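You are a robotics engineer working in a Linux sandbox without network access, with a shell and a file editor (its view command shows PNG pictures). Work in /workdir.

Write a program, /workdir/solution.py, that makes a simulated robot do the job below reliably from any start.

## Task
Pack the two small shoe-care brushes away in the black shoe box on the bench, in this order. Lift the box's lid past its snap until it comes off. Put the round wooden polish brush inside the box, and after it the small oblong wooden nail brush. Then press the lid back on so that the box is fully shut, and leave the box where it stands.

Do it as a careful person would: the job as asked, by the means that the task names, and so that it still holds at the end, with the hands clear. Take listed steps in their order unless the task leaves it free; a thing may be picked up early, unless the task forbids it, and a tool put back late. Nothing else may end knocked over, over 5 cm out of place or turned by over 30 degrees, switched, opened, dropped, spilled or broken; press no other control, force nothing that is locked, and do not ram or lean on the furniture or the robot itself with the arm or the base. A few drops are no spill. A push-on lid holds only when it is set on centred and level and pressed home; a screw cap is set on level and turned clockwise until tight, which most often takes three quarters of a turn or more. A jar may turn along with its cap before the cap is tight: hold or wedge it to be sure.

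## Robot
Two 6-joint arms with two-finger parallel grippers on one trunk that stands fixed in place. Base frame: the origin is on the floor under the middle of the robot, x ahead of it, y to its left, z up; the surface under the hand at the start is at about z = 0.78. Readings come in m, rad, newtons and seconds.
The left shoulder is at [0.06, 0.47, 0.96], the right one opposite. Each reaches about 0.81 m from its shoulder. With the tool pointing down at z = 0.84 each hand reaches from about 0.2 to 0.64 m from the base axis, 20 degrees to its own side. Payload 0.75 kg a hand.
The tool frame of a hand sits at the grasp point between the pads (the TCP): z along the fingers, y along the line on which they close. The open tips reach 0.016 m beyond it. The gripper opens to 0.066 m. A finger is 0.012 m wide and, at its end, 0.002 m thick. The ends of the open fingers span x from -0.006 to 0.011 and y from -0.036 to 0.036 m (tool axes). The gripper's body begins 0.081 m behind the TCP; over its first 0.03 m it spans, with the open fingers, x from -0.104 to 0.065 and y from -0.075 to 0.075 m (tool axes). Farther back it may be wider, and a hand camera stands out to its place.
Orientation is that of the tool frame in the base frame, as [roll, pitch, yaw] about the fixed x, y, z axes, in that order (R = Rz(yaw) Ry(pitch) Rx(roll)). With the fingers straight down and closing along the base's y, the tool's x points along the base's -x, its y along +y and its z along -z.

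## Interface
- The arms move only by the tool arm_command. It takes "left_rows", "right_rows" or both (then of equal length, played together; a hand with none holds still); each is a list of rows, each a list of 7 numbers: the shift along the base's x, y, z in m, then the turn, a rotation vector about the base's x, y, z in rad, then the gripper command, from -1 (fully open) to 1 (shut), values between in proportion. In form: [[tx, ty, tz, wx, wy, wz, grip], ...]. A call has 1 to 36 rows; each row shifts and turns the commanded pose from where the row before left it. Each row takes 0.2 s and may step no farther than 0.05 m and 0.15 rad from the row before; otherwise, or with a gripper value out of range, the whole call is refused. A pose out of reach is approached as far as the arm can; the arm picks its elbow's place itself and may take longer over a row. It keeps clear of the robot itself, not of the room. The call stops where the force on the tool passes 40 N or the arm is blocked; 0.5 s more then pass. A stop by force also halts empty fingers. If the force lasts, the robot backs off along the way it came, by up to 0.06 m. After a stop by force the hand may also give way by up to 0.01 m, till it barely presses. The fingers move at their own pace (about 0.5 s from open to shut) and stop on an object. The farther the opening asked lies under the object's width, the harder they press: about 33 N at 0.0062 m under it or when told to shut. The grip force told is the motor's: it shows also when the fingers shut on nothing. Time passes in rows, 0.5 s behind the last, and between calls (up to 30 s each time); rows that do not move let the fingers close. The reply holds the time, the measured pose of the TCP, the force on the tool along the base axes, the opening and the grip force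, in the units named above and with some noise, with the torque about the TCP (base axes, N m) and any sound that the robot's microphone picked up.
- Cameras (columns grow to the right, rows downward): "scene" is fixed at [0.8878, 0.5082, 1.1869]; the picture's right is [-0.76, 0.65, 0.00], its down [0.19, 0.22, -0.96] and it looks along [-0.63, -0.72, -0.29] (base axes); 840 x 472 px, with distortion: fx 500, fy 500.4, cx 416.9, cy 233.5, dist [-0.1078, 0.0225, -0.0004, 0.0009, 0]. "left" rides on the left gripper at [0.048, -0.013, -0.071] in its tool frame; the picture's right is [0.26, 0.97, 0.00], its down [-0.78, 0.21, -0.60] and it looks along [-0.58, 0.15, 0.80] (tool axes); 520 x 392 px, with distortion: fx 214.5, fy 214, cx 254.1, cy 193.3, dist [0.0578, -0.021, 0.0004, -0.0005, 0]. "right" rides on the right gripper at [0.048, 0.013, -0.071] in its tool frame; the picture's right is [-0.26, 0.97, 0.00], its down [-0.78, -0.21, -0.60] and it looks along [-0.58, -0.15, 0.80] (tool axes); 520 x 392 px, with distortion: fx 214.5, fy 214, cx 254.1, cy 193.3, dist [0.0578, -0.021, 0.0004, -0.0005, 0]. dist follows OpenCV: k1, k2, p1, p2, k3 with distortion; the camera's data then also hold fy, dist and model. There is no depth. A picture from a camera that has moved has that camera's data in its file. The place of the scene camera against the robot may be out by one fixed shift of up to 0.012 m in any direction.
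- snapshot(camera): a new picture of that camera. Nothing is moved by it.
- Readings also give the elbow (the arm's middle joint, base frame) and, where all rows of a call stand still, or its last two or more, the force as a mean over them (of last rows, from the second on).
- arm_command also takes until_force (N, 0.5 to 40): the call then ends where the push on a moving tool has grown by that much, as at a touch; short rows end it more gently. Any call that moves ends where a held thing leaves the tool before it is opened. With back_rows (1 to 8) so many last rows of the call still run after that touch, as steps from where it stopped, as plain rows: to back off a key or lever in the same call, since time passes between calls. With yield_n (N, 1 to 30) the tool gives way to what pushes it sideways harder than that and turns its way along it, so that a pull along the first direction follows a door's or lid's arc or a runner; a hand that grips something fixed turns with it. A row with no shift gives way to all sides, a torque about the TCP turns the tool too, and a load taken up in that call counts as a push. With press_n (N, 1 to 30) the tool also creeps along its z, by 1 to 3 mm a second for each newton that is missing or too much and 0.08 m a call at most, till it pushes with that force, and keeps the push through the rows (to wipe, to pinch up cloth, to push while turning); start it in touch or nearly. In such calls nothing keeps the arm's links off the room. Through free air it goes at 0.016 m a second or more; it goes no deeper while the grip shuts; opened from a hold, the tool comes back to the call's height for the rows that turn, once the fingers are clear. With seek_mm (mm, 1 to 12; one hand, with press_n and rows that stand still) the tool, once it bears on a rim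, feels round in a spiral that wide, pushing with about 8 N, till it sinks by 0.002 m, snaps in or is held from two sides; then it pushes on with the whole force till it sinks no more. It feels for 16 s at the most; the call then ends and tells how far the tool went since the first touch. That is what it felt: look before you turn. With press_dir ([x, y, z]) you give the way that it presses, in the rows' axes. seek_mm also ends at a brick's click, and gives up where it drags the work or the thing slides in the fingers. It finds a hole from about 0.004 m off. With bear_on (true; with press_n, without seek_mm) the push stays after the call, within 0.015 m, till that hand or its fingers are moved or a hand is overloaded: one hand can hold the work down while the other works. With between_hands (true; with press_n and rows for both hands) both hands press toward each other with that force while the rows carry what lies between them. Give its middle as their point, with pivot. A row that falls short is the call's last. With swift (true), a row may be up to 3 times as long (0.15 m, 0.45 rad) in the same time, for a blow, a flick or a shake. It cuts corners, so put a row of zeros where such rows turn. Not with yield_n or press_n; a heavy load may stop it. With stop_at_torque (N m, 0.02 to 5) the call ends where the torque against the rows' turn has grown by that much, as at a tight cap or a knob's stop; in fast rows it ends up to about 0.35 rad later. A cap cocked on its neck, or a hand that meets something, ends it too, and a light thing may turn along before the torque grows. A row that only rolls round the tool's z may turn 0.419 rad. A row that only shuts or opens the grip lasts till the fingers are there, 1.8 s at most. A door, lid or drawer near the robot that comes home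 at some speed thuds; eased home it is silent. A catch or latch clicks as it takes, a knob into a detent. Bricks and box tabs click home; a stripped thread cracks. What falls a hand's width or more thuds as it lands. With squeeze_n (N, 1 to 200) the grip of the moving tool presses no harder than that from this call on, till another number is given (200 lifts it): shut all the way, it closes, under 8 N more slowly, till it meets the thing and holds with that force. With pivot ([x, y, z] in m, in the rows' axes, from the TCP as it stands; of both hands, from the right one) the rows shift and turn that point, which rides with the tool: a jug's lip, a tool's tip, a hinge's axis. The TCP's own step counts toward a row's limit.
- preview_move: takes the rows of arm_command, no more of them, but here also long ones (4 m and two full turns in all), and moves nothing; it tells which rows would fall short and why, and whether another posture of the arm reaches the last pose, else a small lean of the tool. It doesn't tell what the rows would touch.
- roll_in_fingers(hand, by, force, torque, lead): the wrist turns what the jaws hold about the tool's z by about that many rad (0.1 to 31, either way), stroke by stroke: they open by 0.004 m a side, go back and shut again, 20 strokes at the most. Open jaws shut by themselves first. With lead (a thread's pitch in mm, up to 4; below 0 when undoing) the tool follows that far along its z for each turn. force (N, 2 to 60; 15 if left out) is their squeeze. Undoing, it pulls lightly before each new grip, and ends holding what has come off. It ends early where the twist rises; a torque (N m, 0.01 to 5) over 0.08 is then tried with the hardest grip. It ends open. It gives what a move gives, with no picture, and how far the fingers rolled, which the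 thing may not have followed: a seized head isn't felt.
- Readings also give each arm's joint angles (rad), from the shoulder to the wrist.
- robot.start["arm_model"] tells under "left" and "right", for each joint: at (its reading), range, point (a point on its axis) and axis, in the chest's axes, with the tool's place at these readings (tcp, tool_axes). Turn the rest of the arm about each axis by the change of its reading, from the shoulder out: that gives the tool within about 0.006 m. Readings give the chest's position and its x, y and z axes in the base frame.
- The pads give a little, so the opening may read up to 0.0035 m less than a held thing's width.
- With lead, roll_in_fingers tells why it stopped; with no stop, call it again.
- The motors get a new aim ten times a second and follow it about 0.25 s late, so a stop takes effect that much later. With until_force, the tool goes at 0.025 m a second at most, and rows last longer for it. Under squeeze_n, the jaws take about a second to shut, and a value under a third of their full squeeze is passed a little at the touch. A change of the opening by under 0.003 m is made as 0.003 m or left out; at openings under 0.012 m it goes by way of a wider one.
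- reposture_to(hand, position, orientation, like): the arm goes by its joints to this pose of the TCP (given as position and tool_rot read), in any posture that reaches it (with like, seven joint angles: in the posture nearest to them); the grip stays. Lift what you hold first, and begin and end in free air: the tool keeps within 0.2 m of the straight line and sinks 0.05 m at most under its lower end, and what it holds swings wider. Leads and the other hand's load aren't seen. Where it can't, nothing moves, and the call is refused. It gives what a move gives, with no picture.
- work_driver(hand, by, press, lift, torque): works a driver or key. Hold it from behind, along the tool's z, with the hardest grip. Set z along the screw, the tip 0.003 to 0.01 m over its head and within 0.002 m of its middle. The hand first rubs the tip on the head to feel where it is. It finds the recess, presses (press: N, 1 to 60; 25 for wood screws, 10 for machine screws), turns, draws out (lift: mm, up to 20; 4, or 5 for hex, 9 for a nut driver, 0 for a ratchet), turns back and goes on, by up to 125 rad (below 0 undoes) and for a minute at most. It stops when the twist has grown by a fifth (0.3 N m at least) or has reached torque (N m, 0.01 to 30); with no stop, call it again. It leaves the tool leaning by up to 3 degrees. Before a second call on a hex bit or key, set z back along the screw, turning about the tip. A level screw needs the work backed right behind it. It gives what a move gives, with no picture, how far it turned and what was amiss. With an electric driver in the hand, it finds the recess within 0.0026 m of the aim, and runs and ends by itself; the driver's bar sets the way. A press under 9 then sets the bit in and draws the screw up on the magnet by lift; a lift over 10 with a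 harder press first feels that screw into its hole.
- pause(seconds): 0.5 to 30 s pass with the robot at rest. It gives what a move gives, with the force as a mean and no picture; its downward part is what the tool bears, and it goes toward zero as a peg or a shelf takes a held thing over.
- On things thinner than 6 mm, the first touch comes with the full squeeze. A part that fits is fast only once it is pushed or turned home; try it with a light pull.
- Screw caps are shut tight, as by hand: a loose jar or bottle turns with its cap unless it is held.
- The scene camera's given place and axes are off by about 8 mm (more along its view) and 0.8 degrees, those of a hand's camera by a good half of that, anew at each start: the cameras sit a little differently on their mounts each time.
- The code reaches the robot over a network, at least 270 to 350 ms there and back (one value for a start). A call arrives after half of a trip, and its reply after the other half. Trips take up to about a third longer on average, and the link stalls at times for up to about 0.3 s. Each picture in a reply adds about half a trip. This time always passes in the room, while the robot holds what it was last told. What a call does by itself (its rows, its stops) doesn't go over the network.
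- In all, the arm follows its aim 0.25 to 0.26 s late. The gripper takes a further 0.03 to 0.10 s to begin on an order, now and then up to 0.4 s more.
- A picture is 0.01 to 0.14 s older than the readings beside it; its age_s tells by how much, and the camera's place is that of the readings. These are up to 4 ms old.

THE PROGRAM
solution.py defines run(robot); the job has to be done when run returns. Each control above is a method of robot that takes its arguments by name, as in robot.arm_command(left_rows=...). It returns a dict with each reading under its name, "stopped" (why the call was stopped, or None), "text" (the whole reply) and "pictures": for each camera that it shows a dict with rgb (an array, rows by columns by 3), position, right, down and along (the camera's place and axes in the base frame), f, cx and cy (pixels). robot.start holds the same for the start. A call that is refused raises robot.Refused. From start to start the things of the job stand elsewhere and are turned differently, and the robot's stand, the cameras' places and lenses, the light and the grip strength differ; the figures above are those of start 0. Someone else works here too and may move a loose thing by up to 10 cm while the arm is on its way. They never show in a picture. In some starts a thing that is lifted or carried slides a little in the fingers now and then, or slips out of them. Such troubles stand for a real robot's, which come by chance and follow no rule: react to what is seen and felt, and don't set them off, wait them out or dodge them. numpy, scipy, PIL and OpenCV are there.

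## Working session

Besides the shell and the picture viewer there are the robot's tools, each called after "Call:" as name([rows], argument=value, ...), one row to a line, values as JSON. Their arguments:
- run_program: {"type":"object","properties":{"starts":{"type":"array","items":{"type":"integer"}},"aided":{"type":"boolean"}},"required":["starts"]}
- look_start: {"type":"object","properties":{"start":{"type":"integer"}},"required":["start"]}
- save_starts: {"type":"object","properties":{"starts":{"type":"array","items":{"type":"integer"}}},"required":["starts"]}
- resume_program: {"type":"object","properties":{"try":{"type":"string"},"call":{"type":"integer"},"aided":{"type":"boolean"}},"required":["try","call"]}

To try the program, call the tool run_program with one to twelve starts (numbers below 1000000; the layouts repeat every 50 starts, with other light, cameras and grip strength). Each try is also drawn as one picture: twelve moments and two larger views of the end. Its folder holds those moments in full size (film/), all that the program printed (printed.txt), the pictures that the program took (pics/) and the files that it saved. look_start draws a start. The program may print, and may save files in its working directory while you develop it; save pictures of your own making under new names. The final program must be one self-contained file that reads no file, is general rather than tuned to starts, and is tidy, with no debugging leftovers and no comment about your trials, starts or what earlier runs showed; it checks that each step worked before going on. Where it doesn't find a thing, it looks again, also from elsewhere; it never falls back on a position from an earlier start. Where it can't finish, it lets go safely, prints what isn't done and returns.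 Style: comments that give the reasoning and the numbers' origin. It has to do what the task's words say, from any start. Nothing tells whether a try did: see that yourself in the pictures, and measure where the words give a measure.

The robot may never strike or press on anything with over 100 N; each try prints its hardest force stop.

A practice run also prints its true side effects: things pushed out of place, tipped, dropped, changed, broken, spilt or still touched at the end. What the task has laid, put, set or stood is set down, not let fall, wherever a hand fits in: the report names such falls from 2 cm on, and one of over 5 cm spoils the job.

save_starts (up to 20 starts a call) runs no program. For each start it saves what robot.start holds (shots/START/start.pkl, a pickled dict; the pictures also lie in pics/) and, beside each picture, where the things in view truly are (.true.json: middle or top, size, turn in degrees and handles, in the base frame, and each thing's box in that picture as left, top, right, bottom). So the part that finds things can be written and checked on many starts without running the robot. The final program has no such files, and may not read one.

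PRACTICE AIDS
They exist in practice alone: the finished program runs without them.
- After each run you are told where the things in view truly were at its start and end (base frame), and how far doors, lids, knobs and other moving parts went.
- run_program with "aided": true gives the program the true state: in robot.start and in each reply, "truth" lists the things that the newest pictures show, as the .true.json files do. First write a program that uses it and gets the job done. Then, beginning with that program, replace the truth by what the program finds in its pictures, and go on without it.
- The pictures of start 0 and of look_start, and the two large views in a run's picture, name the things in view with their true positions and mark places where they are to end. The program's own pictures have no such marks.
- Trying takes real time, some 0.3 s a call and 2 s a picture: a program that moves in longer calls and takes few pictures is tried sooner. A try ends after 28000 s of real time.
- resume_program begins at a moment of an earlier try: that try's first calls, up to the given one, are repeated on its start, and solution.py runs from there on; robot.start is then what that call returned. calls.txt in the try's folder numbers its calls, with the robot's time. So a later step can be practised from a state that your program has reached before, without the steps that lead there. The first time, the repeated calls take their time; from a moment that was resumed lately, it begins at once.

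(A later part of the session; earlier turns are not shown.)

```bash
cd /workdir && cat src/g_eyes.py; cat dev/wrap.py dev/mk.sh dev/lg.sh dev/sub.py dev/replay.py dev/env.py
```

```text
# ---------------------------------------------------------------- keeping track by the hand cameras

Shot = namedtuple("Shot", "arm picture reading J opening other")


class Sight(namedtuple("Sight", "box lid offsets covariance hits shares surprise")):
    """The box and the lid as fitted to some shots; hits and shares are for the two in turn.

    The lid's pose is in the right hand's frame while that holds it, else in the box's frame.
    """

    def fits(self, k, hits):
        # A wrong fit covers under half of an outline. But the box's foot may be lost in its own
        # shadow, so less will do for a box that is found within three deviations of its place.
        return self.hits[k] >= hits and self.shares[k] > (0.3 if k == 0 and self.surprise < 3 else 0.55)

    @property
    def merit(self):
        return np.dot(self.hits, self.shares)


class Eyes:
    """Where the box and the hands truly are: a Kalman filter fed with the box's outline.

    Its state is the error of each joint's reading (left, right) and the box's x, y and yaw.
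    """

    def __init__(self, body):
        self.body = body
        pictures = body.robot.start["pictures"]
        self.given = {arm: arm.reading.inverse() * camera_frame(pictures[arm.side]) for arm in body.arms}
        self.mounts, self.mounted = dict(self.given), set()
        self.slots = dict(zip(body.arms, (slice(0, 6), slice(6, 12))))
        self.last_q = {arm: arm.q for arm in body.arms}
        self.box, self.lid = None, SHUT
        # Joint errors of 1.5 degrees make up the hands' stated error of 2 to 6 degrees.
        self.covariance = np.diag(np.r_[np.full(12, np.radians(1.5)), 0.03, 0.03, 0.2] ** 2)

    def shoot(self, arm, picture=None):
        if picture is None:
            reply = self.body.robot.snapshot(camera=arm.side)
            self.body.listen(reply)
            picture = reply["pictures"][arm.side]
        # Play and sag make the joints' errors wander as the posture changes.
        wander = min(0.002 + 0.02 * np.abs(arm.q - self.last_q[arm]).max(), 0.012)
        self.covariance[self.slots[arm], self.slots[arm]] += wander ** 2 * np.eye(6)
        self.last_q[arm] = arm.q
        other = next(other for other in self.body.arms if other is not arm)
        return Shot(arm, picture, camera_frame(picture) * self.given[arm].inverse(), arm.J, arm.opening,
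                    (other.pose, other.opening))

    def box_may_have_moved(self, shift, yaw):
        self.covariance[12:, 12:] += np.diag([shift, shift, yaw]) ** 2

    def view(self, shot):
        view = View(shot.picture, shot.reading.plus(shot.J @ shot.arm.offset), self.mounts[shot.arm])
        other_pose, other_opening = shot.other
        for piece in (0, 1):
            for corners, _ in finger_parts(shot.opening, piece):
                view.cover(view.pose.at(corners), 3)
            for corners, _ in finger_parts(other_opening, piece):
                view.cover(other_pose.at(corners), 6)
        for corners in HAND:
            view.cover(other_pose.at(corners), 6)
        if shot.arm is self.body.left and shot.arm.load:
            view.cover(view.pose.at(BRUSH_IN_HAND), 3)
        return view

    def viewpoint(self, arm, spot, tried=()):
        """The hand pose, well above everything and away from those tried, that best sees round a spot."""
        view = View(self.body.robot.start["pictures"][arm.side], Pose(), self.mounts[arm])
        for corners, _ in finger_parts(FULL_OPENING, 0) + finger_parts(FULL_OPENING, 1):
            view.cover(corners, 1)
        view.free = cv2.erode(view.free, np.ones((31, 31)), borderValue=0)
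        random = np.random.default_rng(0)
        R = leaning(*random.uniform([0, -45, -30], [360, 45, 30], (20000, 3)).T)
        p = spot * [1, 1, 0] + random.uniform([-0.18, -0.18, 0.975], [0.12, 0.18, 1.05], (20000, 3))
        near = reaches(arm, p, R, max(EASY_REACH, np.percentile(arm.stretch(p, R), 1)))
        p, R = p[near], R[near]
        eyes = p + R @ view.mount.p
        points = spot + random.standard_normal((60, 3)) * [0.03, 0.03, 0.01]
        inside = over_box(self.box, spot)
        points = points[over_box(self.box, points) == inside]
        box, lid = Thing(self.box, BOX_PART, lid_part(self.lid)).blocks()
        seen = (view.sample(view.brown, (points - p[:, None]) @ R)[1] & (lid.met(points, eyes[:, None]) == NOTHING)
                & (box.met(points, eyes[:, None]) == (CARD if inside else NOTHING)))
        turns = Rotation.from_matrix(R @ arm.pose.R.T).magnitude()
        score = seen.mean(1) - 1.5 * np.linalg.norm(eyes - spot, axis=1) - 0.04 * turns
        for pose in tried:
            score -= 0.5 * (np.linalg.norm(eyes - pose.at(view.mount.p), axis=1) < 0.06)
        return Pose(p[score.argmax()], R[score.argmax()])

    def fit_mount(self, shots):
        """Find a camera's true place on its hand from where it sees the open finger tips."""
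        arm = shots[0].arm
        views = [View(shot.picture, self.given[arm]) for shot in shots]
        fingers = Thing(Pose(), *finger_parts(shots[0].opening, 0), glossy=True)
        # The stated errors: some 4 mm, more along the view, and half a degree.
        root = np.kron(np.eye(2), self.given[arm].R) * [0.004, 0.004, 0.007, 0.007, 0.007, 0.007]
        fit = fit_outlines(views, [fingers], dict.fromkeys(views, root))
        # A third of the model's outline lies across the fingers, and dark things hide more.
        if fit.shares[0] > 0.35:
            self.mounts[arm] = views[0].camera
            self.mounted.add(arm)

    def sight(self, shots, box=None, lid=None):
        """Fit the box to the shots, without believing the result yet.

        The lid is fitted apart from the box if it is held, or if a guess `lid` is given.
        """
        right, box = self.body.right, box or self.box
        root = np.pad(np.linalg.cholesky(self.covariance), ((0, 0), (0, 6)))
        views = [self.view(shot) for shot in shots]
        movers = {view: shot.J @ root[self.slots[shot.arm]] for view, shot in zip(views, shots)}
        things = [Thing(box, BOX_PART, *([] if lid or right.load else [lid_part(self.lid)]))]
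        movers[things[0]] = np.eye(6)[:, [0, 1, 5]] @ root[12:]
        own = np.eye(21)[15:]
        if right.load:
            # A held lid hardly shifts or rolls in the fingers, but it droops and swings.
            things.append(Thing(right.pose, lid_part(right.load)))
            movers[things[1]] = (np.diag([0.002, 0.003, 0.002, 0.08, 0.015, 0.03]) @ own
                                 + right.J @ root[self.slots[right]])
        elif lid:
            things.append(Thing(box * lid, LID_PART))
            movers[things[1]] = np.diag([0.012, 0.015, 0.012, 0.07, 0.07, 0.05]) @ own + movers[things[0]]
        fit = fit_outlines(views, things, movers)
        offsets = {arm: arm.offset + (root @ fit.state)[slot] for arm, slot in self.slots.items()}
        if right.load:
            lid = right.reading.plus(right.J @ offsets[right]).inverse() * things[1].pose * right.load
        elif lid:
            lid = things[0].pose.inverse() * things[1].pose
        return Sight(things[0].pose, lid, offsets, root @ fit.covariance @ root.T, fit.hits, fit.shares,
                     np.linalg.norm(fit.state[:15]))

    def believe(self, sight):
        self.box, self.covariance = sight.box, sight.covariance
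        for arm, offset in sight.offsets.items():
            arm.offset = offset

    def look(self, shots):
        """Take over a sight in which the box's outline fits, and return it; else return None."""
        sight = self.sight(shots)
        if not sight.fits(0, 10):
            return None
        self.believe(sight)
        return sight

    def find_box(self, shots):
        """Fit the box afresh at each place where it may be, and believe the best fit if it is good."""
        self.covariance[12:], self.covariance[:, 12:] = 0, 0
        self.box_may_have_moved(0.02, 0.12)
        best = max((self.sight(shots, guess) for guess in self.guess_box(shots)), key=lambda sight: sight.merit)
        if best.hits[0] < 35 or best.shares[0] < 0.7:
            return False
        self.believe(best)
        return True

    def guess_box(self, shots):
        """Places for the box, from where on the whole bench the lid may be: colourless, with brown round it."""
        x, y, yaw = np.mgrid[0.3:0.75:0.015, -0.45:0.45:0.015, -90:90:10].reshape(3, -1)
        inside = np.mgrid[-0.8:0.81:0.8, -0.84:0.85:0.42].reshape(2, -1).T * LID[:2] / 2
        sides = np.array([(1, 0)] * 5 + [(-1, 0)] * 5 + [(0, 1)] * 3 + [(0, -1)] * 3)
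        along = np.r_[np.tile(np.linspace(-0.8, 0.8, 5), 2), np.tile([-0.7, 0, 0.7], 2)]
        outside = sides * (LID[:2] / 2 + 0.025) + np.abs(sides[:, ::-1]) * along[:, None] * LID[:2] / 2

        def turned(flat):
            return (flat @ [1, 1j]) * np.exp(1j * np.radians(yaw))[:, None]

        def placed(flat, z):
            spots = turned(flat) + (x + 1j * y)[:, None]
            return np.stack(np.broadcast_arrays(spots.real, spots.imag, z), -1)

        score = np.zeros(len(x))
        for view in map(self.view, shots):
            # Before a side that faces the camera the bench shows at its foot, else behind its top.
            to_eye = view.camera.p[:2] @ [1, 1j] - (x + 1j * y)[:, None] - turned(outside)
            z = np.where((to_eye * turned(sides).conj()).real > 0, BENCH, BENCH + BOX[2])
            for points, sign in ((placed(inside, BENCH + BOX[2]), -1), (placed(outside, z), 1)):
                for k in range(0, len(x), 20000):
                    brown, seen = view.sample(view.brown, points[k:k + 20000])
                    # A point that disagrees tells more than one that agrees.
                    score[k:k + 20000] += np.sum(seen * (np.minimum(sign * (brown - 0.5), 0.4) * 2.5 - 0.4), 1)
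        guesses = []
        for _ in range(6):
            k = score.argmax()
            guesses.append(Pose([x[k], y[k], BENCH], turn(Z, yaw[k])) * Pose(-self.lid.p * [1, 1, 0]))
            score[(np.hypot(x - x[k], y - y[k]) < 0.04) & (np.abs(yaw - yaw[k]) < 25)] = -np.inf
        return guesses


# ======== practice-only logging (not part of the final program)
import pickle, traceback, builtins, os, sys
_run, _fit, _find, _sight, _Job, _play = run, fit_outlines, find_brushes, Eyes.sight, Job, Body.play
_log = open('log.txt', 'w'); _S = dict(n=0, truth={}, job=None, rec=[], img=0, t=0)
np.set_printoptions(precision=3, suppress=True, linewidth=220)
def _w(*a): builtins.print(*a, file=_log, flush=True)
_ALL = ('box lid', 'shoe box', 'round polish brush', 'nail brush'); _last = {}
def _tr(names=('box lid', 'shoe box'), changed=False):
    T = _S['truth']; o = ''
    for n in names:
        if n in T:
            t = T[n]; x = ' %s[%.0f %.0f %.0f y%.0f t%.0f %.0f-%.0f]' % (n.split()[-1 if 'box' in n else 0], *(1000 * np.array(t['centre'])), t['yaw'], t['tilt'], *(1000 * np.array(t['foot_top_z'])))
            if not changed or _last.get(n) != x: o += x
            if changed: _last[n] = x
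    return o
def _arms(arms):
    return ' '.join('%s%s F%s o%.1f/%.0f' % (a.side[0].upper(), np.round(a.pose.p * 1000).astype(int), np.round(a.force).astype(int), a.opening * 1000, a.grip_force) for a in arms)
def _where():
    f = sys._getframe(2); names = []
    while f:
        if isinstance(f.f_locals.get('self'), _Job) and f.f_code.co_name not in ('work', 'insist', '<lambda>', '<genexpr>'): names.append(f.f_code.co_name)
        f = f.f_back
    return '<'.join(names[:2])
def print(*a):
    _w('#%d' % _S['n'], '!!', *a); builtins.print('#%d' % _S['n'], str(a[0])[:110])
def _p(self, commands, *a, **k):
    try: return _play(self, commands, *a, **k)
    finally: _w('#%d' % _S['n'], '%.0fs' % _S['t'], _where(), _arms(commands), '|', _tr(_ALL, True))
Body.play = _p
_move = Body.move
def _m(self, goals, *a, **k):
    _move(self, goals, *a, **k)
    if k.get('touching'):
        for arm, g in goals.items():
            d = (g[-1] if isinstance(g, list) else g).minus(arm.pose); _w('#%d' % _S['n'], '   miss', np.round(d[:3] * 1000).astype(int), np.round(np.degrees(d[3:]), 1))
Body.move = _m
class _Robot:
    def __init__(s, r): s._r = r; s.start = r.start; s.Refused = r.Refused; s._note(r.start)
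    def _note(s, r):
        for t in r.get('truth') or []: _S['truth'][t['name']] = t
        _S['t'] = r.get('time', _S['t'])
        x = [l for l in r['text'].split('\n') if l and not l.startswith(('left_', 'right_', 'chest', 'time', 'It is shown', 'left joints', 'right joints', 'stops so far'))]
        if x and _S['n'] and 'time' in r: _w('#%d' % _S['n'], '>>', [l[:200] for l in x])
    def __getattr__(s, name):
        def call(**k):
            r = getattr(s._r, name)(**k); _S['n'] += 1; s._note(r); return r
        return call
def _save(im, tag):
    _S['img'] += 1; name = '%03d_%d_%s' % (_S['n'], _S['img'], tag)
    cv2.putText(im, name, (4, 14), 0, 0.5, (0, 255, 255), 1); cv2.imwrite('v' + name + '.jpg', im, [1, 88])
def _bgr(v): return np.ascontiguousarray((255 * (v.rgb[..., ::-1] / 255.) ** .65).astype(np.uint8))
def fit_outlines(views, things, movers):
    f = _fit(views, things, movers); _S['last'] = (views, things)
    if len(things[0].parts) == 2 and things[0].parts[0][0][:, 2].max() < .05: _w('#%d' % _S['n'], '   mount', f.hits, np.round(f.shares, 2), np.round(f.state, 1))
    return f
def overlay(v, things):
    im = _bgr(v); own, P, O, matt = outlines(v, things)
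    S, free, wrong = edge_strengths(v, P, O * np.linalg.norm(P - v.camera.p, axis=1, keepdims=True) / v.K[0, 0], matt, 3)
    for u, st, fr, ow, wr in zip(v.pixels(P), S, free, own, wrong):
        if fr: cv2.circle(im, (int(u[0] * 4), int(u[1] * 4)), 10 if wr else 5, ((255, 255, 0) if ow else (0, 255, 0)) if st[2:5].max() > .1 and abs(st.argmax() - 3) < 2 else ((255, 0, 255) if ow else (0, 0, 255)), -1, cv2.LINE_AA, 2)
    return im
def _s(self, shots, *a, **k):
    if _S.get('shots') is not shots:
        _S['rec'].append(dict(n=_S['n'], shots=[s._replace(arm=s.arm.side)._asdict() for s in shots], a=a, k=k, box=self.box, lid=self.lid, cov=self.covariance.copy(), loads={m.side: m.load for m in self.body.arms},
                          offsets={m.side: m.offset for m in self.body.arms}, mounts={m.side: p for m, p in self.mounts.items()}, truth=dict(_S['truth']), arms={m.side: (m.reading, m.J) for m in self.body.arms}))
        _S['best'] = -1
    _S['shots'] = shots
    s = _sight(self, shots, *a, **k); views, things = _S['last']
    if s.merit <= _S['best']: return s
    _S['best'] = s.merit
    o = 'box %s y%.1f' % (np.round(s.box.p[:2] * 1000), np.degrees(log(s.box.R)[2]))
    if s.lid is not None:
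        h = self.body.right; lid = h.reading.plus(h.J @ s.offsets[h]) * s.lid if h.load else s.box * s.lid; rel = (s.box * SHUT).inverse() * lid
        o += ' lid/seat %s %s' % (np.round(rel.p * 1000), np.round(np.degrees(log(rel.R)), 1))
    for sh in shots[-2:]:
        d = sh.J @ (s.offsets[sh.arm] - sh.arm.offset); o += ' d%s %s %.1f' % (sh.arm.side[0], np.round(d[:3] * 1000), np.degrees(np.linalg.norm(d[3:])))
    _w('#%d' % _S['n'], '   sight', s.hits.astype(int), np.round(s.shares, 2), 's%.1f' % s.surprise, o, '|', _tr(_ALL, True))
    for v, sh in list(zip(views, shots))[-2:]:
        _save(overlay(v, things), sh.arm.side)
    return s
Eyes.sight = _s
def find_brushes(view, *a, **k):
    F = _find(view, *a, **k); im = _bgr(view); o = ''
    for f in F:
        for m, c in zip(silhouette(view, f.brush, f.pose), ((0, 255, 0), (255, 0, 255))): cv2.drawContours(im, cv2.findContours(m.copy(), 0, 1)[0], -1, c, 1)
        o += ' %s%d %s c%.2f v%.2f' % (f.brush.name[:4], [r is f.rest for r in f.brush.rests].index(True), np.round(middle_of(f)[:2] * 1000), f.contrast, f.visible)
    _w('#%d' % _S['n'], '   brushes', o); _save(im, 'brush'); return F
class Job(_Job):
    def __init__(self, robot):
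        super().__init__(robot); _S['job'] = self
    def pack(self, brush):
        if UPTO != 'lid': super().pack(brush)
def _plain(x):
    if isinstance(x, Pose): return ('Pose', x.p, x.R)
    if isinstance(x, dict): return {k: _plain(v) for k, v in x.items()}
    if isinstance(x, (list, tuple)): return [_plain(v) for v in x]
    return x
def run(robot):
    try: _run(_Robot(robot))
    except Exception:
        _w(traceback.format_exc()); builtins.print('CRASH', traceback.format_exc()[-300:])
    _w('end', _tr(_ALL))
    if KEEP: pickle.dump(_plain(_S['rec']), open('rec.pkl', 'wb'))
KEEP = True
UPTO = None
#!/bin/sh
cd /workdir && cat src/*.py dev/wrap.py "$@" > solution.py && python3 -m py_compile solution.py && wc -l solution.py
#!/bin/sh
# compact log: lg.sh run from to
sed -e 's/   */ /g' -e 's/\[ /[/g' -e 's/\. / /g' -e 's/\.\]/]/g' -e 's/ d[lr] \[[^]]*\] [0-9.]*//g' -e 's/<[a-z_]*//' -e 's/ o6[56]\.[0-9]\/0//g' -e 's/ 780-896//' /workdir/runs/$1/log.txt | awk -v a=${2:-0} -v b=${3:-9999} '{n=substr($1,2)+0; if ($1!~/^#/ || (n>=a && n<=b)) print}' | cut -c1-${4:-175}
def sub(path, *pairs):
    s=open('/workdir/'+path).read()
    for a,b in pairs:
        assert s.count(a)==1,(path,a,s.count(a))
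        s=s.replace(a,b)
    open('/workdir/'+path,'w').write(s)
# offline replay of recorded sights:  from dev/env.py namespace
exec(open('/workdir/dev/env.py').read())
import pickle, types, time
def unplain(x):
    if isinstance(x, (list, tuple)) and len(x) == 3 and isinstance(x[0], str) and x[0] == 'Pose': return Pose(x[1], x[2])
    if isinstance(x, dict): return {k: unplain(v) for k, v in x.items()}
    if isinstance(x, list): return [unplain(v) for v in x]
    return x
def load(run): return unplain(pickle.load(open(f'/workdir/runs/{run}/rec.pkl', 'rb')))
class FA:
    def __init__(s, side): s.side = side
    @property
    def pose(s): return s.reading.plus(s.J @ s.offset)
def rebuild(r):
    arms = {s: FA(s) for s in ('left', 'right')}
    for s, a in arms.items(): a.reading, a.J = r['arms'][s]; a.offset = r['offsets'][s]; a.load = r['loads'][s]
    e = Eyes.__new__(Eyes); e.body = types.SimpleNamespace(arms=tuple(arms.values()), **arms)
    e.mounts = {arms[s]: p for s, p in r['mounts'].items()}; e.slots = {arms['left']: slice(0, 6), arms['right']: slice(6, 12)}
    e.box, e.covariance, e.lid = r['box'], r['cov'].copy(), r.get('lid', SHUT)
    e.given = {}
    shots = [Shot(**{**s, 'arm': arms[s['arm']]}) for s in r['shots']]
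    for sh in shots: e.given[sh.arm] = sh.reading.inverse() * camera_frame(sh.picture)
    k = {x: (arms[y] if isinstance(y, str) else y) for x, y in r['k'].items()}
    return e, shots, k
def _bgr(v): return bgr(v.rgb,.65)
def overlay(v, things):
    im = _bgr(v); own, P, O, matt = outlines(v, things)
    S, free, wrong = edge_strengths(v, P, O * np.linalg.norm(P - v.camera.p, axis=1, keepdims=True) / v.K[0, 0], matt, 3)
    for u, st, fr, ow, wr in zip(v.pixels(P), S, free, own, wrong):
        if fr: cv2.circle(im, (int(u[0] * 4), int(u[1] * 4)), 10 if wr else 5, ((255, 255, 0) if ow else (0, 255, 0)) if st[2:5].max() > .1 and abs(st.argmax() - 3) < 2 else ((255, 0, 255) if ow else (0, 0, 255)), -1, cv2.LINE_AA, 2)
    return im
def grid(ims, cols):
    ims = list(ims)
    while len(ims) % cols: ims.append(ims[0] * 0)
    cv2.imwrite('/workdir/dev/o.png', np.vstack([np.hstack(ims[i:i + cols]) for i in range(0, len(ims), cols)]))
_fit=fit_outlines; LAST=[0]
def fit_outlines(views, things, movers):
    f=_fit(views, things, movers); LAST[0]=(views,things); return f
def truth_rel(r):
    T=r['truth']; b,l=T['shoe box'],T['box lid']; R=turn(Z,b['yaw']+90)
    return R.T@(np.array(l['centre'])-b['centre']-[0,0,.044]), l['yaw']-b['yaw'], l['tilt']
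def describe(e,s):
    o='%s %s s%.1f box %s y%.1f'%(s.hits.astype(int),np.round(s.shares,2),s.surprise,np.round(s.box.p[:2]*1000).astype(int),np.degrees(log(s.box.R)[2]))
    if s.lid is not None:
        h=e.body.right; lid=h.reading.plus(h.J@s.offsets[h])*s.lid if h.load else s.box*s.lid; rel=(s.box*SHUT).inverse()*lid
        o+=' lid %s %s'%(np.round(rel.p*1000).astype(int),np.round(np.degrees(log(rel.R)),1))
    return o
import glob,pickle,json,sys,time
exec(''.join(open(f).read() for f in sorted(glob.glob('/workdir/src/*.py'))))
np.set_printoptions(precision=3,suppress=True,linewidth=200)
def show(ims,cols,sc=1,path='/workdir/dev/o.png'):
    h=max(i.shape[0] for i in ims); w=max(i.shape[1] for i in ims)
    ims=[np.pad(i,((0,h-i.shape[0]),(0,w-i.shape[1]),(0,0))) for i in ims]
    while len(ims)%cols: ims.append(ims[0]*0)
    o=np.vstack([np.hstack(ims[i:i+cols]) for i in range(0,len(ims),cols)])
    cv2.imwrite(path,cv2.resize(o,None,fx=sc,fy=sc,interpolation=cv2.INTER_AREA if sc<1 else cv2.INTER_CUBIC))
def bgr(rgb,g=0.7,text=''):
    im=np.ascontiguousarray((255*(np.clip(rgb,0,255)[...,::-1]/255.)**g).astype(np.uint8))
    cv2.putText(im,text,(4,14),0,0.5,(0,255,255),1); return im
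def dotsat(im,uv,c=(0,255,0),r=1):
    for u in uv: cv2.circle(im,(int(round(u[0]*4)),int(round(u[1]*4))),int(r*4),c,-1,cv2.LINE_AA,2)
```

```bash
cd /workdir && cat src/h_job.py
```

```text
# ---------------------------------------------------------------- the job

def at_tip(point, R):
    """The hand pose that puts the middle of the finger ends at a point."""
    return Pose(np.asarray(point) - R @ TIP, R)


def slanting(degrees, closing):
    """Tool axes for fingers that point along +y, so many degrees downward."""
    return tool_axes(turn(X, -degrees) @ Y, closing)


def inward(side):
    """Tool axes for fingers that come down at 45 degrees onto the box's left (1) or right (-1) end."""
    return tool_axes([0, -side, -1], side * X)


def apart(a, b):
    return np.linalg.norm((a - b)[:2])


def raised(pose):
    """The pose at the height at which a hand, and what it holds, pass over the box and its lid."""
    return pose.shifted(Z * max(1.0 - pose.p[2], 0))


def pinch(depth):
    """The right hand's pose, in the lid's frame, with its lower finger so far under the right end.

    Slanted by 8 degrees, the upper finger gets past the lid's rounded edge even when the box's
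    wall lets the lower one only 0.004 m under the skirt.
    """
    return Pose([0, -LID[1] / 2 - 0.0125 + depth, 0.003], slanting(8, Z))


# The lid is too wide for the fingers but for that pinch, and on the bench it would leave no edge
# to get under. So once it is off it is laid astride the box, and slid aside till its middle is
# 0.02 m short of the box's end: there it still rests by itself.
SET_DOWN, ASIDE = 0.03, 0.13
# The skirt clears the walls by only 0.001 m, less than the hand can aim. So the lid comes down
# rolled, its near skirt well outside the near wall, and turned, so that this skirt meets the
# box's corner first. It is then rolled level while it nudges that corner along, which makes the
# far skirt drop just outside its wall. Each stage holds the arguments of `holding_lid`.
FUNNEL = [(-0.008, 0.022, 8, 7, 2.5), (-0.008, 0.0, 8, 7, 2.5), (0.0, -0.002, 8, 5.5, 2.5),
          (0.006, -0.01, 8, 0, 2.5), (0.003, -0.019, 8, 0, 0.5), (0.0, -0.029, 6.5, 0, 0)]
# Where the left camera sees all of the box between and above its fingers, in the box's frame.
OVERVIEW = Pose([-0.1, 0.08, 0.3], leaning(-20, 0, 0))
# Places from which the left camera searches the bench; the first one shows nearly all of it.
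LOOKOUTS = [(0.25, 0.2), (0.33, 0.29), (0.33, 0.11), (0.45, 0.2), (0.25, 0.36), (0.45, 0.34), (0.27, 0.0)]


class Job:
    def __init__(self, robot):
        self.body = Body(robot)
        self.left, self.right = self.body.arms
        self.eyes = Eyes(self.body)
        self.lost = True        # whether the box has to be searched for
        self.been_off = False   # whether the lid has been seen clear of the box
        self.squeezes = [16, 20, 16, 22]    # for the tries at the snap (N); each shifts the box a little
        self.packed = {}        # the brushes in the box, with their poses in its frame
        self.picked_at = None

    @property
    def box(self):
        return self.eyes.box

    @property
    def lid(self):
        return self.eyes.lid

    @property
    def snapped(self):
        """The snap pops as it gives, and is heard again as it takes."""
        return self.body.sounds.rfind("snap") >= self.body.sounds.rfind("pop")

    def shoot(self, *arms):
        return [self.eyes.shoot(arm) for arm in arms or self.body.arms]

    def travel(self, goals):
        """Take hands to their goals by way of a safe height."""
        self.body.move({arm: arm.route(raised(arm.pose), raised(goal), goal) for arm, goal in goals.items()},
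                       step=0.04, swing=0.14)

    def draw_back(self, *arms):
        """Take hands that reach in from the side away from the box, gently at first."""
        for way, step in ((0.015, 0.004), (0.045, 0.02)):
            self.body.move({arm: arm.pose.shifted(-way * unit(arm.pose.R[:, 2] * [1, 1, 0])) for arm in arms},
                           step=step, touching=True)
        self.eyes.box_may_have_moved(0.008, 0.04)
        for arm in arms:
            arm.gap = FULL_OPENING

    # ------------------------------------------------------------ the box

    def find_box(self):
        """Search the bench for the box, then take a closer look from beside where it seems to be."""
        first = self.box is None
        pictures = self.body.robot.start["pictures"]
        shots = [self.eyes.shoot(arm, pictures[arm.side]) for arm in self.body.arms] if first else self.shoot()
        for x, y, z in ((-0.12, 0.35, 0.23), (-0.2, 0.2, 0.3), (-0.1, 0.26, 0.33)):
            middle = self.box.p if self.eyes.find_box(shots) else np.array([0.5, 0, BENCH])
            self.travel({arm: Pose(middle + [x, side * y, z], leaning(0, 10, 0))
                         for arm, side in zip(self.body.arms, (1, -1))})
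            shots = shots[-2:] + self.shoot()
            # Beside the box the fingers stand out against the bare bench.
            for arm in self.body.arms:
                if arm not in self.eyes.mounted and not arm.load:
                    self.eyes.fit_mount([shot for shot in shots if shot.arm is arm])
            if self.eyes.find_box(shots) and len(self.eyes.mounted) == 2:
                self.lost = False
                return
        raise Setback("the shoe box was not found")

    def check_box(self, *arms):
        if not self.eyes.look(self.shoot(*arms)):
            self.lost = True
            raise Setback("the box is not where it was")

    def pry(self, squeeze):
        """Work the lid's right end up past the snap.

        The box is lighter than the snap is strong, so it must be held down, and its walls can
        only be held by friction. The hands squeeze it from its ends just under the lid's skirt.
        The right hand then rolls about its far finger, which stays put on the wall, so that its
        near finger rises under the skirt.
        """
        left, right = self.body.arms
        pry_R = turn(Z, 3) @ slanting(25, -X)      # turned a little, so that the far finger bears

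        def poses(gap, lift=0.0):
            # The skirt ends 0.084 m up, and the round brush, which may stand close by, 0.062 m.
            # The far finger is in line with the left hand, or the squeeze would turn the box.
            return {left: self.box * at_tip([0.003, BOX[1] / 2 + 0.002 + gap, 0.068 + gap], inward(1)),
                    right: self.box * at_tip([-0.013, -BOX[1] / 2 - gap, 0.066 + lift + gap / 3], pry_R)}

        self.travel(poses(0.06))
        self.check_box()
        left.gap, right.gap = 0.0, 0.03
        try:
            self.body.move(poses(0.015), step=0.015)
            self.check_box()
            self.body.settle(poses(0.003), step=0.006, within=0.0015)
            push = {left: -squeeze * self.box.R[:, 1], right: squeeze * self.box.R[:, 1]}
            self.body.move({left: left.pose, right: poses(-0.002)[right]}, least=8, push=push, rest=2)
            start = poses(-0.002, 0.008)[right]
            self.body.move({right: start}, least=3, push=push, rest=1)
            far_tip = start.at([0.002, -0.016, TIP[2]])
            rolled = [start.turned(turn(self.box.R[:, 1], angle), far_tip) for angle in range(0, 55, 6)]
            for k in (3, 6, 9):
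                self.body.move({right: rolled[k - 2:k + 1]}, least=2, push=push, rest=1)
            # Rolled as far as the hand may go, the fingers spread to lift the rest of the way.
            for gap in (0.037, 0.044, 0.05):
                if self.snapped:
                    self.body.set_gap(right, gap)
            right.gap = 0.03
            self.body.move({right: rolled[6].shifted(-0.012 * Z)}, least=5, push={right: 0.6 * push[right]})
        finally:
            self.draw_back(left, right)

    # ------------------------------------------------------------ the lid

    def find_lid(self):
        """See how the lid lies on the box."""
        beside = SHUT * pinch(-0.07 - max(shift_of(self.lid), 0)).shifted(0.02 * Z)
        self.travel({self.left: self.left.within_reach(self.box * OVERVIEW, ahead=0.2), self.right: self.box * beside})
        shots = self.shoot()
        # A lid that has slipped out of the fingers may lie on the rim anyhow.
        askew = [Pose([x, y, BOX[2] + LID[2] / 4], turn(Z, yaw) @ turn(X, 5))
                 for x, y, yaw in itertools.product((-0.035, 0, 0.035), (-0.09, -0.045, 0), (-15, 0, 15))]
        for guesses in ([self.lid, SHUT, astride(SET_DOWN), astride(0.08)], askew):
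            sight = max((self.eyes.sight(shots, lid=guess) for guess in guesses), key=lambda sight: sight.merit)
            if sight.fits(0, 10) and sight.fits(1, 25):
                break
        else:
            self.lost = True
            raise Setback("the lid is not seen on the box")
        self.eyes.believe(sight)
        # Where the box's walls hold the lid, they tell its pose better than the pictures do.
        right_down, left_down = ends_down(sight.lid)
        self.eyes.lid = sight.lid if not right_down else SHUT if left_down else astride(shift_of(sight.lid))

    def pinch_lid(self):
        right = self.right
        overhang = -BOX[1] / 2 - self.lid.at([0, -LID[1] / 2, -LID[2] / 2])[1]
        # Told to go 0.004 m into the wall, the finger is sure to get as deep as it can.
        depth = min(overhang + 0.004, 0.014)

        def pose(depth):
            return self.box * self.lid * pinch(depth)

        self.body.move({right: pose(-0.016)}, step=0.015)
        self.check_box(right)
        self.body.settle({right: pose(-0.002)}, step=0.006)
        self.body.move({right: pose(depth)}, step=0.003, touching=True, rest=1)
        self.eyes.box_may_have_moved(0.003, 0.01)
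        self.check_box()
        self.body.set_gap(right, 0.0)
        if not 0.028 < right.opening < 0.042 or self.snapped:
            raise Setback("the lid is not loose between the fingers")
        # The pads set the lid's height and roll in the hand, but not its place across them.
        across = (pose(0).inverse() * right.pose).p @ pinch(0).R[0]
        right.load = pinch(min(depth, overhang)).shifted(across * X).inverse()

    def let_lid_go(self):
        """Open the right hand, which lowers the lid's end by 0.015 m, and come clear of it."""
        self.body.set_gap(self.right, FULL_OPENING)
        height = BENCH + self.lid.at([0, -LID[1] / 2, 0])[2] + 0.009
        self.body.move({self.right: Pose([*self.right.pose.p[:2], height], self.box.R @ slanting(15, Z))},
                       step=0.005, swing=0.06, touching=True)

    def holding_lid(self, x, z, pitch, roll, yaw):
        """The right hand's pose that has the lid's underside so far across and above the right wall."""
        R = turn(Z, yaw) @ turn(X, pitch) @ turn(Y, -roll)
        lid = Pose([x, -BOX[1] / 2, BOX[2] + z] - R @ [0, SET_DOWN - BOX[1] / 2, -LID[2] / 2], R)
        return self.box * lid * self.right.load.inverse()

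    def lift_lid(self):
        """Lift the loose lid clear of the box, and lay it astride."""
        right = self.right
        try:
            self.pinch_lid()
            # The far end droops in the pinch, and would jam on the box if it lagged behind.
            lifted = right.pose.turned(turn(self.box.R[:, 0], 4), right.pose.p)
            lifted.p[2] = BENCH + BOX[2] + 0.05
            self.body.move({right: [lifted, self.holding_lid(-0.008, 0.038, *FUNNEL[0][2:])]}, step=0.008, swing=0.03,
                           touching=True)
            self.eyes.box_may_have_moved(0.003, 0.01)
            sight = self.eyes.look(self.shoot())
            if not right.load:
                raise Setback("the lid has slipped out")
            if sight and sight.fits(1, 25):
                self.been_off, right.load = True, sight.lid
            self.body.settle({right: self.holding_lid(*FUNNEL[0])}, step=0.008, swing=0.03)
            for stage in FUNNEL[1:]:
                self.body.move({right: self.holding_lid(*stage)}, step=0.004, swing=0.02, touching=True)
            self.eyes.lid = astride(SET_DOWN)
            self.let_lid_go()
        finally:
            self.body.set_gap(right, FULL_OPENING)
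            self.draw_back(right)

    def slide_lid_aside(self):
        right = self.right
        try:
            self.pinch_lid()
            way = ASIDE - shift_of(self.lid)
            self.body.move({right: right.pose.shifted(-way * self.box.R[:, 1] + 0.002 * Z)}, step=0.008, touching=True)
            self.eyes.lid = astride(ASIDE)
            self.let_lid_go()
        finally:
            self.body.set_gap(right, FULL_OPENING)
            self.draw_back(right)

    def push_lid(self, side):
        """Push the lid's left (1) or right (-1) end to its place; the other end then drops over the rim."""
        arm = self.left if side > 0 else self.right
        end = self.lid.at([0, side * LID[1] / 2, 0])
        home = np.array([0, side * LID[1] / 2, max(end[2], SHUT.p[2] - 0.004)])

        def pose(point):
            return self.box * at_tip(point, inward(side))

        self.travel({arm: pose(end + [0, side * 0.04, 0.02])})
        self.check_box()
        arm.gap = 0.0
        try:
            self.body.settle({arm: pose(end + side * 0.014 * Y)}, step=0.01)
            # The slanting fingers touch 0.004 m ahead of their middle. Tilted, the lid only just
            # spans the box, so they lift its end a little as they go the last bit.
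            self.body.move({arm: [pose(end + side * 0.004 * Y), pose(home + side * 0.005 * Y)]}, step=0.006, touching=True)
            self.body.move({arm: pose(home + [0, -side * 0.001, 0.012])}, step=0.003, touching=True, rest=2)
        finally:
            self.draw_back(arm)

    def press_lid(self):
        """Press on the lid's middle, harder each time, till the snap is heard to take."""
        right = self.right

        def pose(height):
            # Leaning away from the shoulder, the hand gets there with the elbow well bent.
            return self.box * at_tip([0, 0, SHUT.p[2] + LID[2] / 2 + height], leaning(45, -30, 0))

        right.gap = 0.0
        self.travel({self.left: self.box * Pose([-0.12, 0.27, 0.28], DOWN), right: pose(0.03)})
        try:
            # The hand's height is only known to 0.01 m, which is worth 20 N either way.
            for force in range(0, 49, 8):
                self.body.move({right: pose(0.004)}, step=0.006, least=3, push={right: -force * Z}, rest=3)
                if self.snapped or right.force[2] > 30:
                    break
        finally:
            self.body.move({right: pose(0.05)}, step=0.01, touching=True)
            right.gap = FULL_OPENING

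    def lay_lid_astride(self):
        """Lift the lid and lay it down anew; if it lies too far left to be pinched, push it back first."""
        if shift_of(self.lid) < -0.003:
            self.push_lid(1)
        else:
            self.lift_lid()

    def open_box(self):
        for _ in range(5):
            while self.snapped:
                if not self.squeezes:
                    raise Setback("the lid's snap does not give")
                self.pry(self.squeezes.pop(0))
            self.find_lid()
            if self.been_off and shift_of(self.lid) > ASIDE - 0.012:
                return
            if self.been_off and ends_down(self.lid)[0] and self.lid is not SHUT:
                self.slide_lid_aside()
            else:
                self.lay_lid_astride()
        raise Setback("the lid does not come aside")

    def close_box(self):
        pushed = False
        for _ in range(6):
            self.find_lid()
            if self.lid is SHUT:
                if self.snapped:
                    return
                self.press_lid()
            # A lid that has been pushed home and still stands on the rim would only shove the box.
            elif shift_of(self.lid) > (2 * SET_DOWN if not ends_down(self.lid)[0] else 0.01 if pushed else 0):
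                self.push_lid(-1)
                pushed = True
            else:
                self.lay_lid_astride()
                pushed = False
        raise Setback("the lid does not shut")

    # ------------------------------------------------------------ the brushes

    def left_view(self):
        shots = self.shoot(self.left)
        self.eyes.look(shots)
        view = self.eyes.view(shots[0])
        view.cover((self.box * self.lid).at(LID_PART[0]), 3)
        return view

    def see_bench(self):
        """The left camera's view, and the brushes on the bench in it."""
        view = self.left_view()
        view.cover(self.box.at(BOX_PART[0]), 3)
        # The bench's near edge lies 0.25 m before the box's middle at the most, its back wall 0.4 m behind.
        return view, find_brushes(view, wood_on_bench, lambda p: 0.22 < p[0] < 0.8 and -0.3 < p[1] < 0.55)

    def see_in_box(self, brush):
        """Whether one more brush than those packed before shows in the box; its pose is noted."""
        before = [self.box.at(pose.at(other.middle)) for other, pose in self.packed.items() if other is not brush]
        x, y, _ = self.packed[brush].at(brush.middle) if brush in self.packed else 0.08 * Y
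        spot, tried = self.box.at([np.clip(x, -0.07, 0.07), np.clip(y, 0.02, 0.13), 0.03]), []
        for _ in range(3):
            tried.append(self.eyes.viewpoint(self.left, spot, tried))
            self.travel({self.left: tried[-1]})
            view = self.left_view()
            view.free &= view.mask(self.box.at(cuboid([*BOX[:2] - 0.016, 0], BOX[2] * Z)), 1)
            finds = find_brushes(view, wood_in_box, lambda p: over_box(self.box, p))
            finds = [find for find in finds if find.brush is brush and find.visible > 0.4
                     and all(apart(middle_of(find), other) > 0.015 for other in before)]
            if finds:
                self.packed[brush] = self.box.inverse() * max(finds, key=lambda find: find.contrast).pose
                return True
        return False

    def search(self, brush):
        """Look for a brush on the bench, going close to whatever may be it.

        Returns the find and posts for what stands round it, or None.
        """
        hints, lookouts, examined, others = [], list(LOOKOUTS), [], []
        while hints or lookouts:
            if hints:
                examined.append(hints.pop(0))
                self.travel({self.left: self.eyes.viewpoint(self.left, examined[-1])})
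            else:
                self.travel({self.left: Pose([*lookouts.pop(0), 1.04], DOWN)})
            view, finds = self.see_bench()
            for find in sorted(finds, key=lambda find: (find.brush is brush, find.contrast), reverse=True):
                spot = middle_of(find)
                sure = find.visible > 0.75 and np.linalg.norm(spot - view.camera.p) < 0.33
                if sure and find.brush is brush:
                    others += [other for other in finds if other is not find]
                    return find, [post for other in others if apart(middle_of(other), spot) > 0.035
                                  for post in posts_for(other.brush, other.pose)]
                others.append(find)
                if not sure and all(apart(spot, other) > 0.03 for other in examined + hints):
                    hints.insert(0 if find.brush is brush else len(hints), spot)
        return None

    def places(self, gap):
        posts = [post for brush, pose in self.packed.items() for post in posts_for(brush, self.box * pose)]
        # With the bench raised to the rim, nothing can be planned to straddle a wall.
        return Places(self.left, Ground(self.box, self.lid, posts, around=BOX[2]), gap)

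    def pick(self, find, posts):
        """Grip a brush, looking again at each stage of the way down, and lift it."""
        left, brush = self.left, find.brush
        places = self.places(find.rest.width + 0.012)

        def plan(view=None):
            # Clutter is only guessed from its outline, so it must not rule out every grip.
            for others in (posts + (clutter(view, find) if view else []), posts):
                grip = best_grip(left, find, Ground(self.box, self.lid, others), places)
                if grip:
                    return grip
            raise Setback(f"the {brush.name} cannot be reached")

        def again(within):
            view, finds = self.see_bench()
            near = [new for new in finds if new.brush is brush and new.visible > 0.4
                    and apart(middle_of(new), middle_of(find)) < within]
            if not near:
                raise Setback(f"the {brush.name} is not where it was")
            return view, max(near, key=lambda new: new.contrast)

        self.travel({left: hovering(plan(), 0.055)})
        view, find = again(0.03)
        grip = plan(view)
        self.body.move({left: left.route(hovering(grip, 0.025))}, step=0.015)
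        _, close = again(0.015)
        grip = grip.shifted((middle_of(close) - middle_of(find)) * [1, 1, 0])
        find = close
        left.gap = min(find.rest.width + 0.024, FULL_OPENING)
        self.body.settle({left: [hovering(grip, 0.0), grip]}, step=0.008, within=0.003)
        _, find = again(0.01)
        self.body.set_gap(left, 0.0)
        if abs(left.opening - find.rest.width) > 0.008:
            self.body.set_gap(left, FULL_OPENING)
            raise Setback(f"the fingers missed the {brush.name}")
        left.load, self.picked_at = left.pose.inverse() * find.pose, left.pose
        self.body.move({left: left.pose.shifted(0.04 * Z)}, step=0.012)

    def put(self, brush):
        """Set the held brush down in the box."""
        left, held = self.left, self.left.load
        gap = left.opening + 0.014
        place = self.box.inverse() * self.places(gap).best(brush, held)
        above = Pose([*place.p[:2], 0.205], place.R)
        try:
            self.travel({left: self.box * above})
            self.check_box()
            self.body.settle({left: self.box * above}, within=0.003)
            self.body.move({left: self.box * place.shifted(0.015 * Z)}, step=0.012)
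            self.body.move({left: self.box * place}, step=0.005, touching=True)
            self.body.set_gap(left, gap)
        finally:
            # Let go or slipped, a brush that left the hand over the box has most likely gone inside.
            if not left.load and over_box(self.box, left.pose.at(held.p)):
                self.packed[brush] = self.box.inverse() * left.pose * held
            self.body.move({left: raised(left.pose)}, step=0.015, touching=True)
            self.eyes.box_may_have_moved(0.008, 0.03)

    def pack(self, brush):
        left = self.left
        if not left.load:
            left.gap = FULL_OPENING
            found = self.search(brush)
            if not found:
                # In the box it may lie out of sight, under the lid or behind a wall.
                if brush in self.packed or (self.picked_at and self.see_in_box(brush)):
                    return
                raise Setback(f"the {brush.name} was not found")
            self.packed.pop(brush, None)
            self.pick(*found)
        self.put(brush)
        left.gap = FULL_OPENING
        if not self.see_in_box(brush):
            raise Setback(f"the {brush.name} is not seen in the box")

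    # ------------------------------------------------------------ the whole

    def insist(self, step):
        """Try a step till it works, each time from what is then seen; tell whether it did."""
        for _ in range(7):
            try:
                if self.lost:
                    self.find_box()
                step()
                return True
            except (Setback, self.body.robot.Refused) as setback:
                print(f"Setback: {setback}")
        return False

    def leave(self):
        """Put back a brush that is still held, and take both hands clear."""
        if self.left.load:
            self.travel({self.left: self.picked_at.shifted(0.02 * Z)})
            self.body.move({self.left: self.picked_at}, step=0.005, touching=True)
            self.body.set_gap(self.left, FULL_OPENING)
        self.body.move({arm: raised(arm.pose) for arm in self.body.arms})

    def work(self):
        steps = [("take the lid off", self.open_box),
                 (f"put the {ROUND.name} in", lambda: self.pack(ROUND)),
                 (f"put the {NAIL.name} in", lambda: self.pack(NAIL)),
                 ("press the lid back on", self.close_box)]
        while steps and self.insist(steps[0][1]):
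            steps.pop(0)
        self.lost = False
        self.insist(self.leave)
        print("Not done: " + "; ".join(name for name, _ in steps) if steps else "Done.")


def run(robot):
    Job(robot).work()
```

```bash
cd /workdir && echo "UPTO='lid'" > dev/x_lid.py && sh dev/mk.sh dev/x_lid.py && ls runs | tail -5
```

```text
1744 solution.py
020_start12
021_start0
021_start14
021_start51
021_start63
```

Call:
run_program(starts=[0,63,2,5], aided=true)

```text
start 0: the program ran to its end; ended at 160 s after 91 calls; force stops 0; side effects: none; picture: runs/022_start0/film.png
truly, at the start (base frame, m): shoe box middle [0.51, -0.1, 0.838], turned -90.0 degrees; round polish brush middle [0.572, 0.146, 0.811], turned 137.0 degrees; nail brush middle [0.475, 0.135, 0.797], turned 118.0 degrees; box lid middle [0.51, -0.1, 0.882], turned -90.0 degrees
truly, at the end (base frame, m): shoe box middle [0.511, -0.1, 0.838], turned -90.0 degrees; round polish brush middle [0.572, 0.146, 0.811], turned 137.0 degrees; nail brush middle [0.475, 0.135, 0.797], turned 118.0 degrees; box lid middle [0.511, -0.1, 0.882], turned -90.0 degrees
truly, parts that move: right bench drawer slides from 0 (shut) to 320 (open) mm: 0 at the start, 0 to 0 on the way, 0 at the end; left bench drawer slides from 0 (shut) to 320 (open) mm: 0 at the start, 0 to 0 on the way, 0 at the end
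#91 Done.

start 63: the program ran to its end; ended at 159 s after 89 calls; force stops 0; side effects: none; picture: runs/022_start63/film.png
truly, at the start (base frame, m): shoe box middle [0.46, -0.15, 0.838], turned -90.0 degrees; round polish brush middle [0.505, 0.221, 0.811], turned -42.0 degrees; nail brush middle [0.528, 0.106, 0.797], turned -108.0 degrees; box lid middle [0.46, -0.15, 0.882], turned -90.0 degrees
truly, at the end (base frame, m): shoe box middle [0.464, -0.143, 0.838], turned -91.0 degrees; round polish brush middle [0.505, 0.221, 0.811], turned -42.0 degrees; nail brush middle [0.528, 0.106, 0.797], turned -108.0 degrees; box lid middle [0.464, -0.143, 0.882], turned -91.0 degrees
#89 Done.

start 2: the program ran to its end; ended at 156 s after 89 calls; force stops 0; side effects: none; picture: runs/022_start2/film.png
truly, at the start (base frame, m): shoe box middle [0.46, -0.1, 0.838], turned -90.0 degrees; round polish brush middle [0.579, 0.183, 0.811], turned -55.0 degrees; nail brush middle [0.299, 0.2, 0.797], turned 173.0 degrees; box lid middle [0.46, -0.1, 0.882], turned -90.0 degrees
truly, at the end (base frame, m): shoe box middle [0.467, -0.088, 0.838], turned -90.0 degrees; round polish brush middle [0.579, 0.183, 0.811], turned -55.0 degrees; nail brush middle [0.299, 0.2, 0.797], turned 173.0 degrees; box lid middle [0.467, -0.088, 0.882], turned -91.0 degrees
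#89 Done.

start 5: the program ran to its end; ended at 153 s after 89 calls; force stops 0; side effects: none; picture: runs/022_start5/film.png
truly, at the start (base frame, m): shoe box middle [0.51, -0.1, 0.838], turned -90.0 degrees; round polish brush middle [0.586, 0.233, 0.811], turned 57.0 degrees; nail brush middle [0.34, 0.21, 0.797], turned -31.0 degrees; box lid middle [0.51, -0.1, 0.882], turned -90.0 degrees
truly, at the end (base frame, m): shoe box middle [0.508, -0.092, 0.838], turned -88.0 degrees; round polish brush middle [0.586, 0.233, 0.811], turned 57.0 degrees; nail brush middle [0.34, 0.21, 0.797], turned -31.0 degrees; box lid middle [0.508, -0.092, 0.882], turned -88.0 degrees
truly, parts that move: right bench drawer slides from 0 (shut) to 320 (open) mm: 0 at the start, 0 to 0 on the way, 0 at the end; left bench drawer slides from 0 (shut) to 320 (open) mm: 0 at the start, 0 to 0 on the way, 0 at the end
#89 Done.
```

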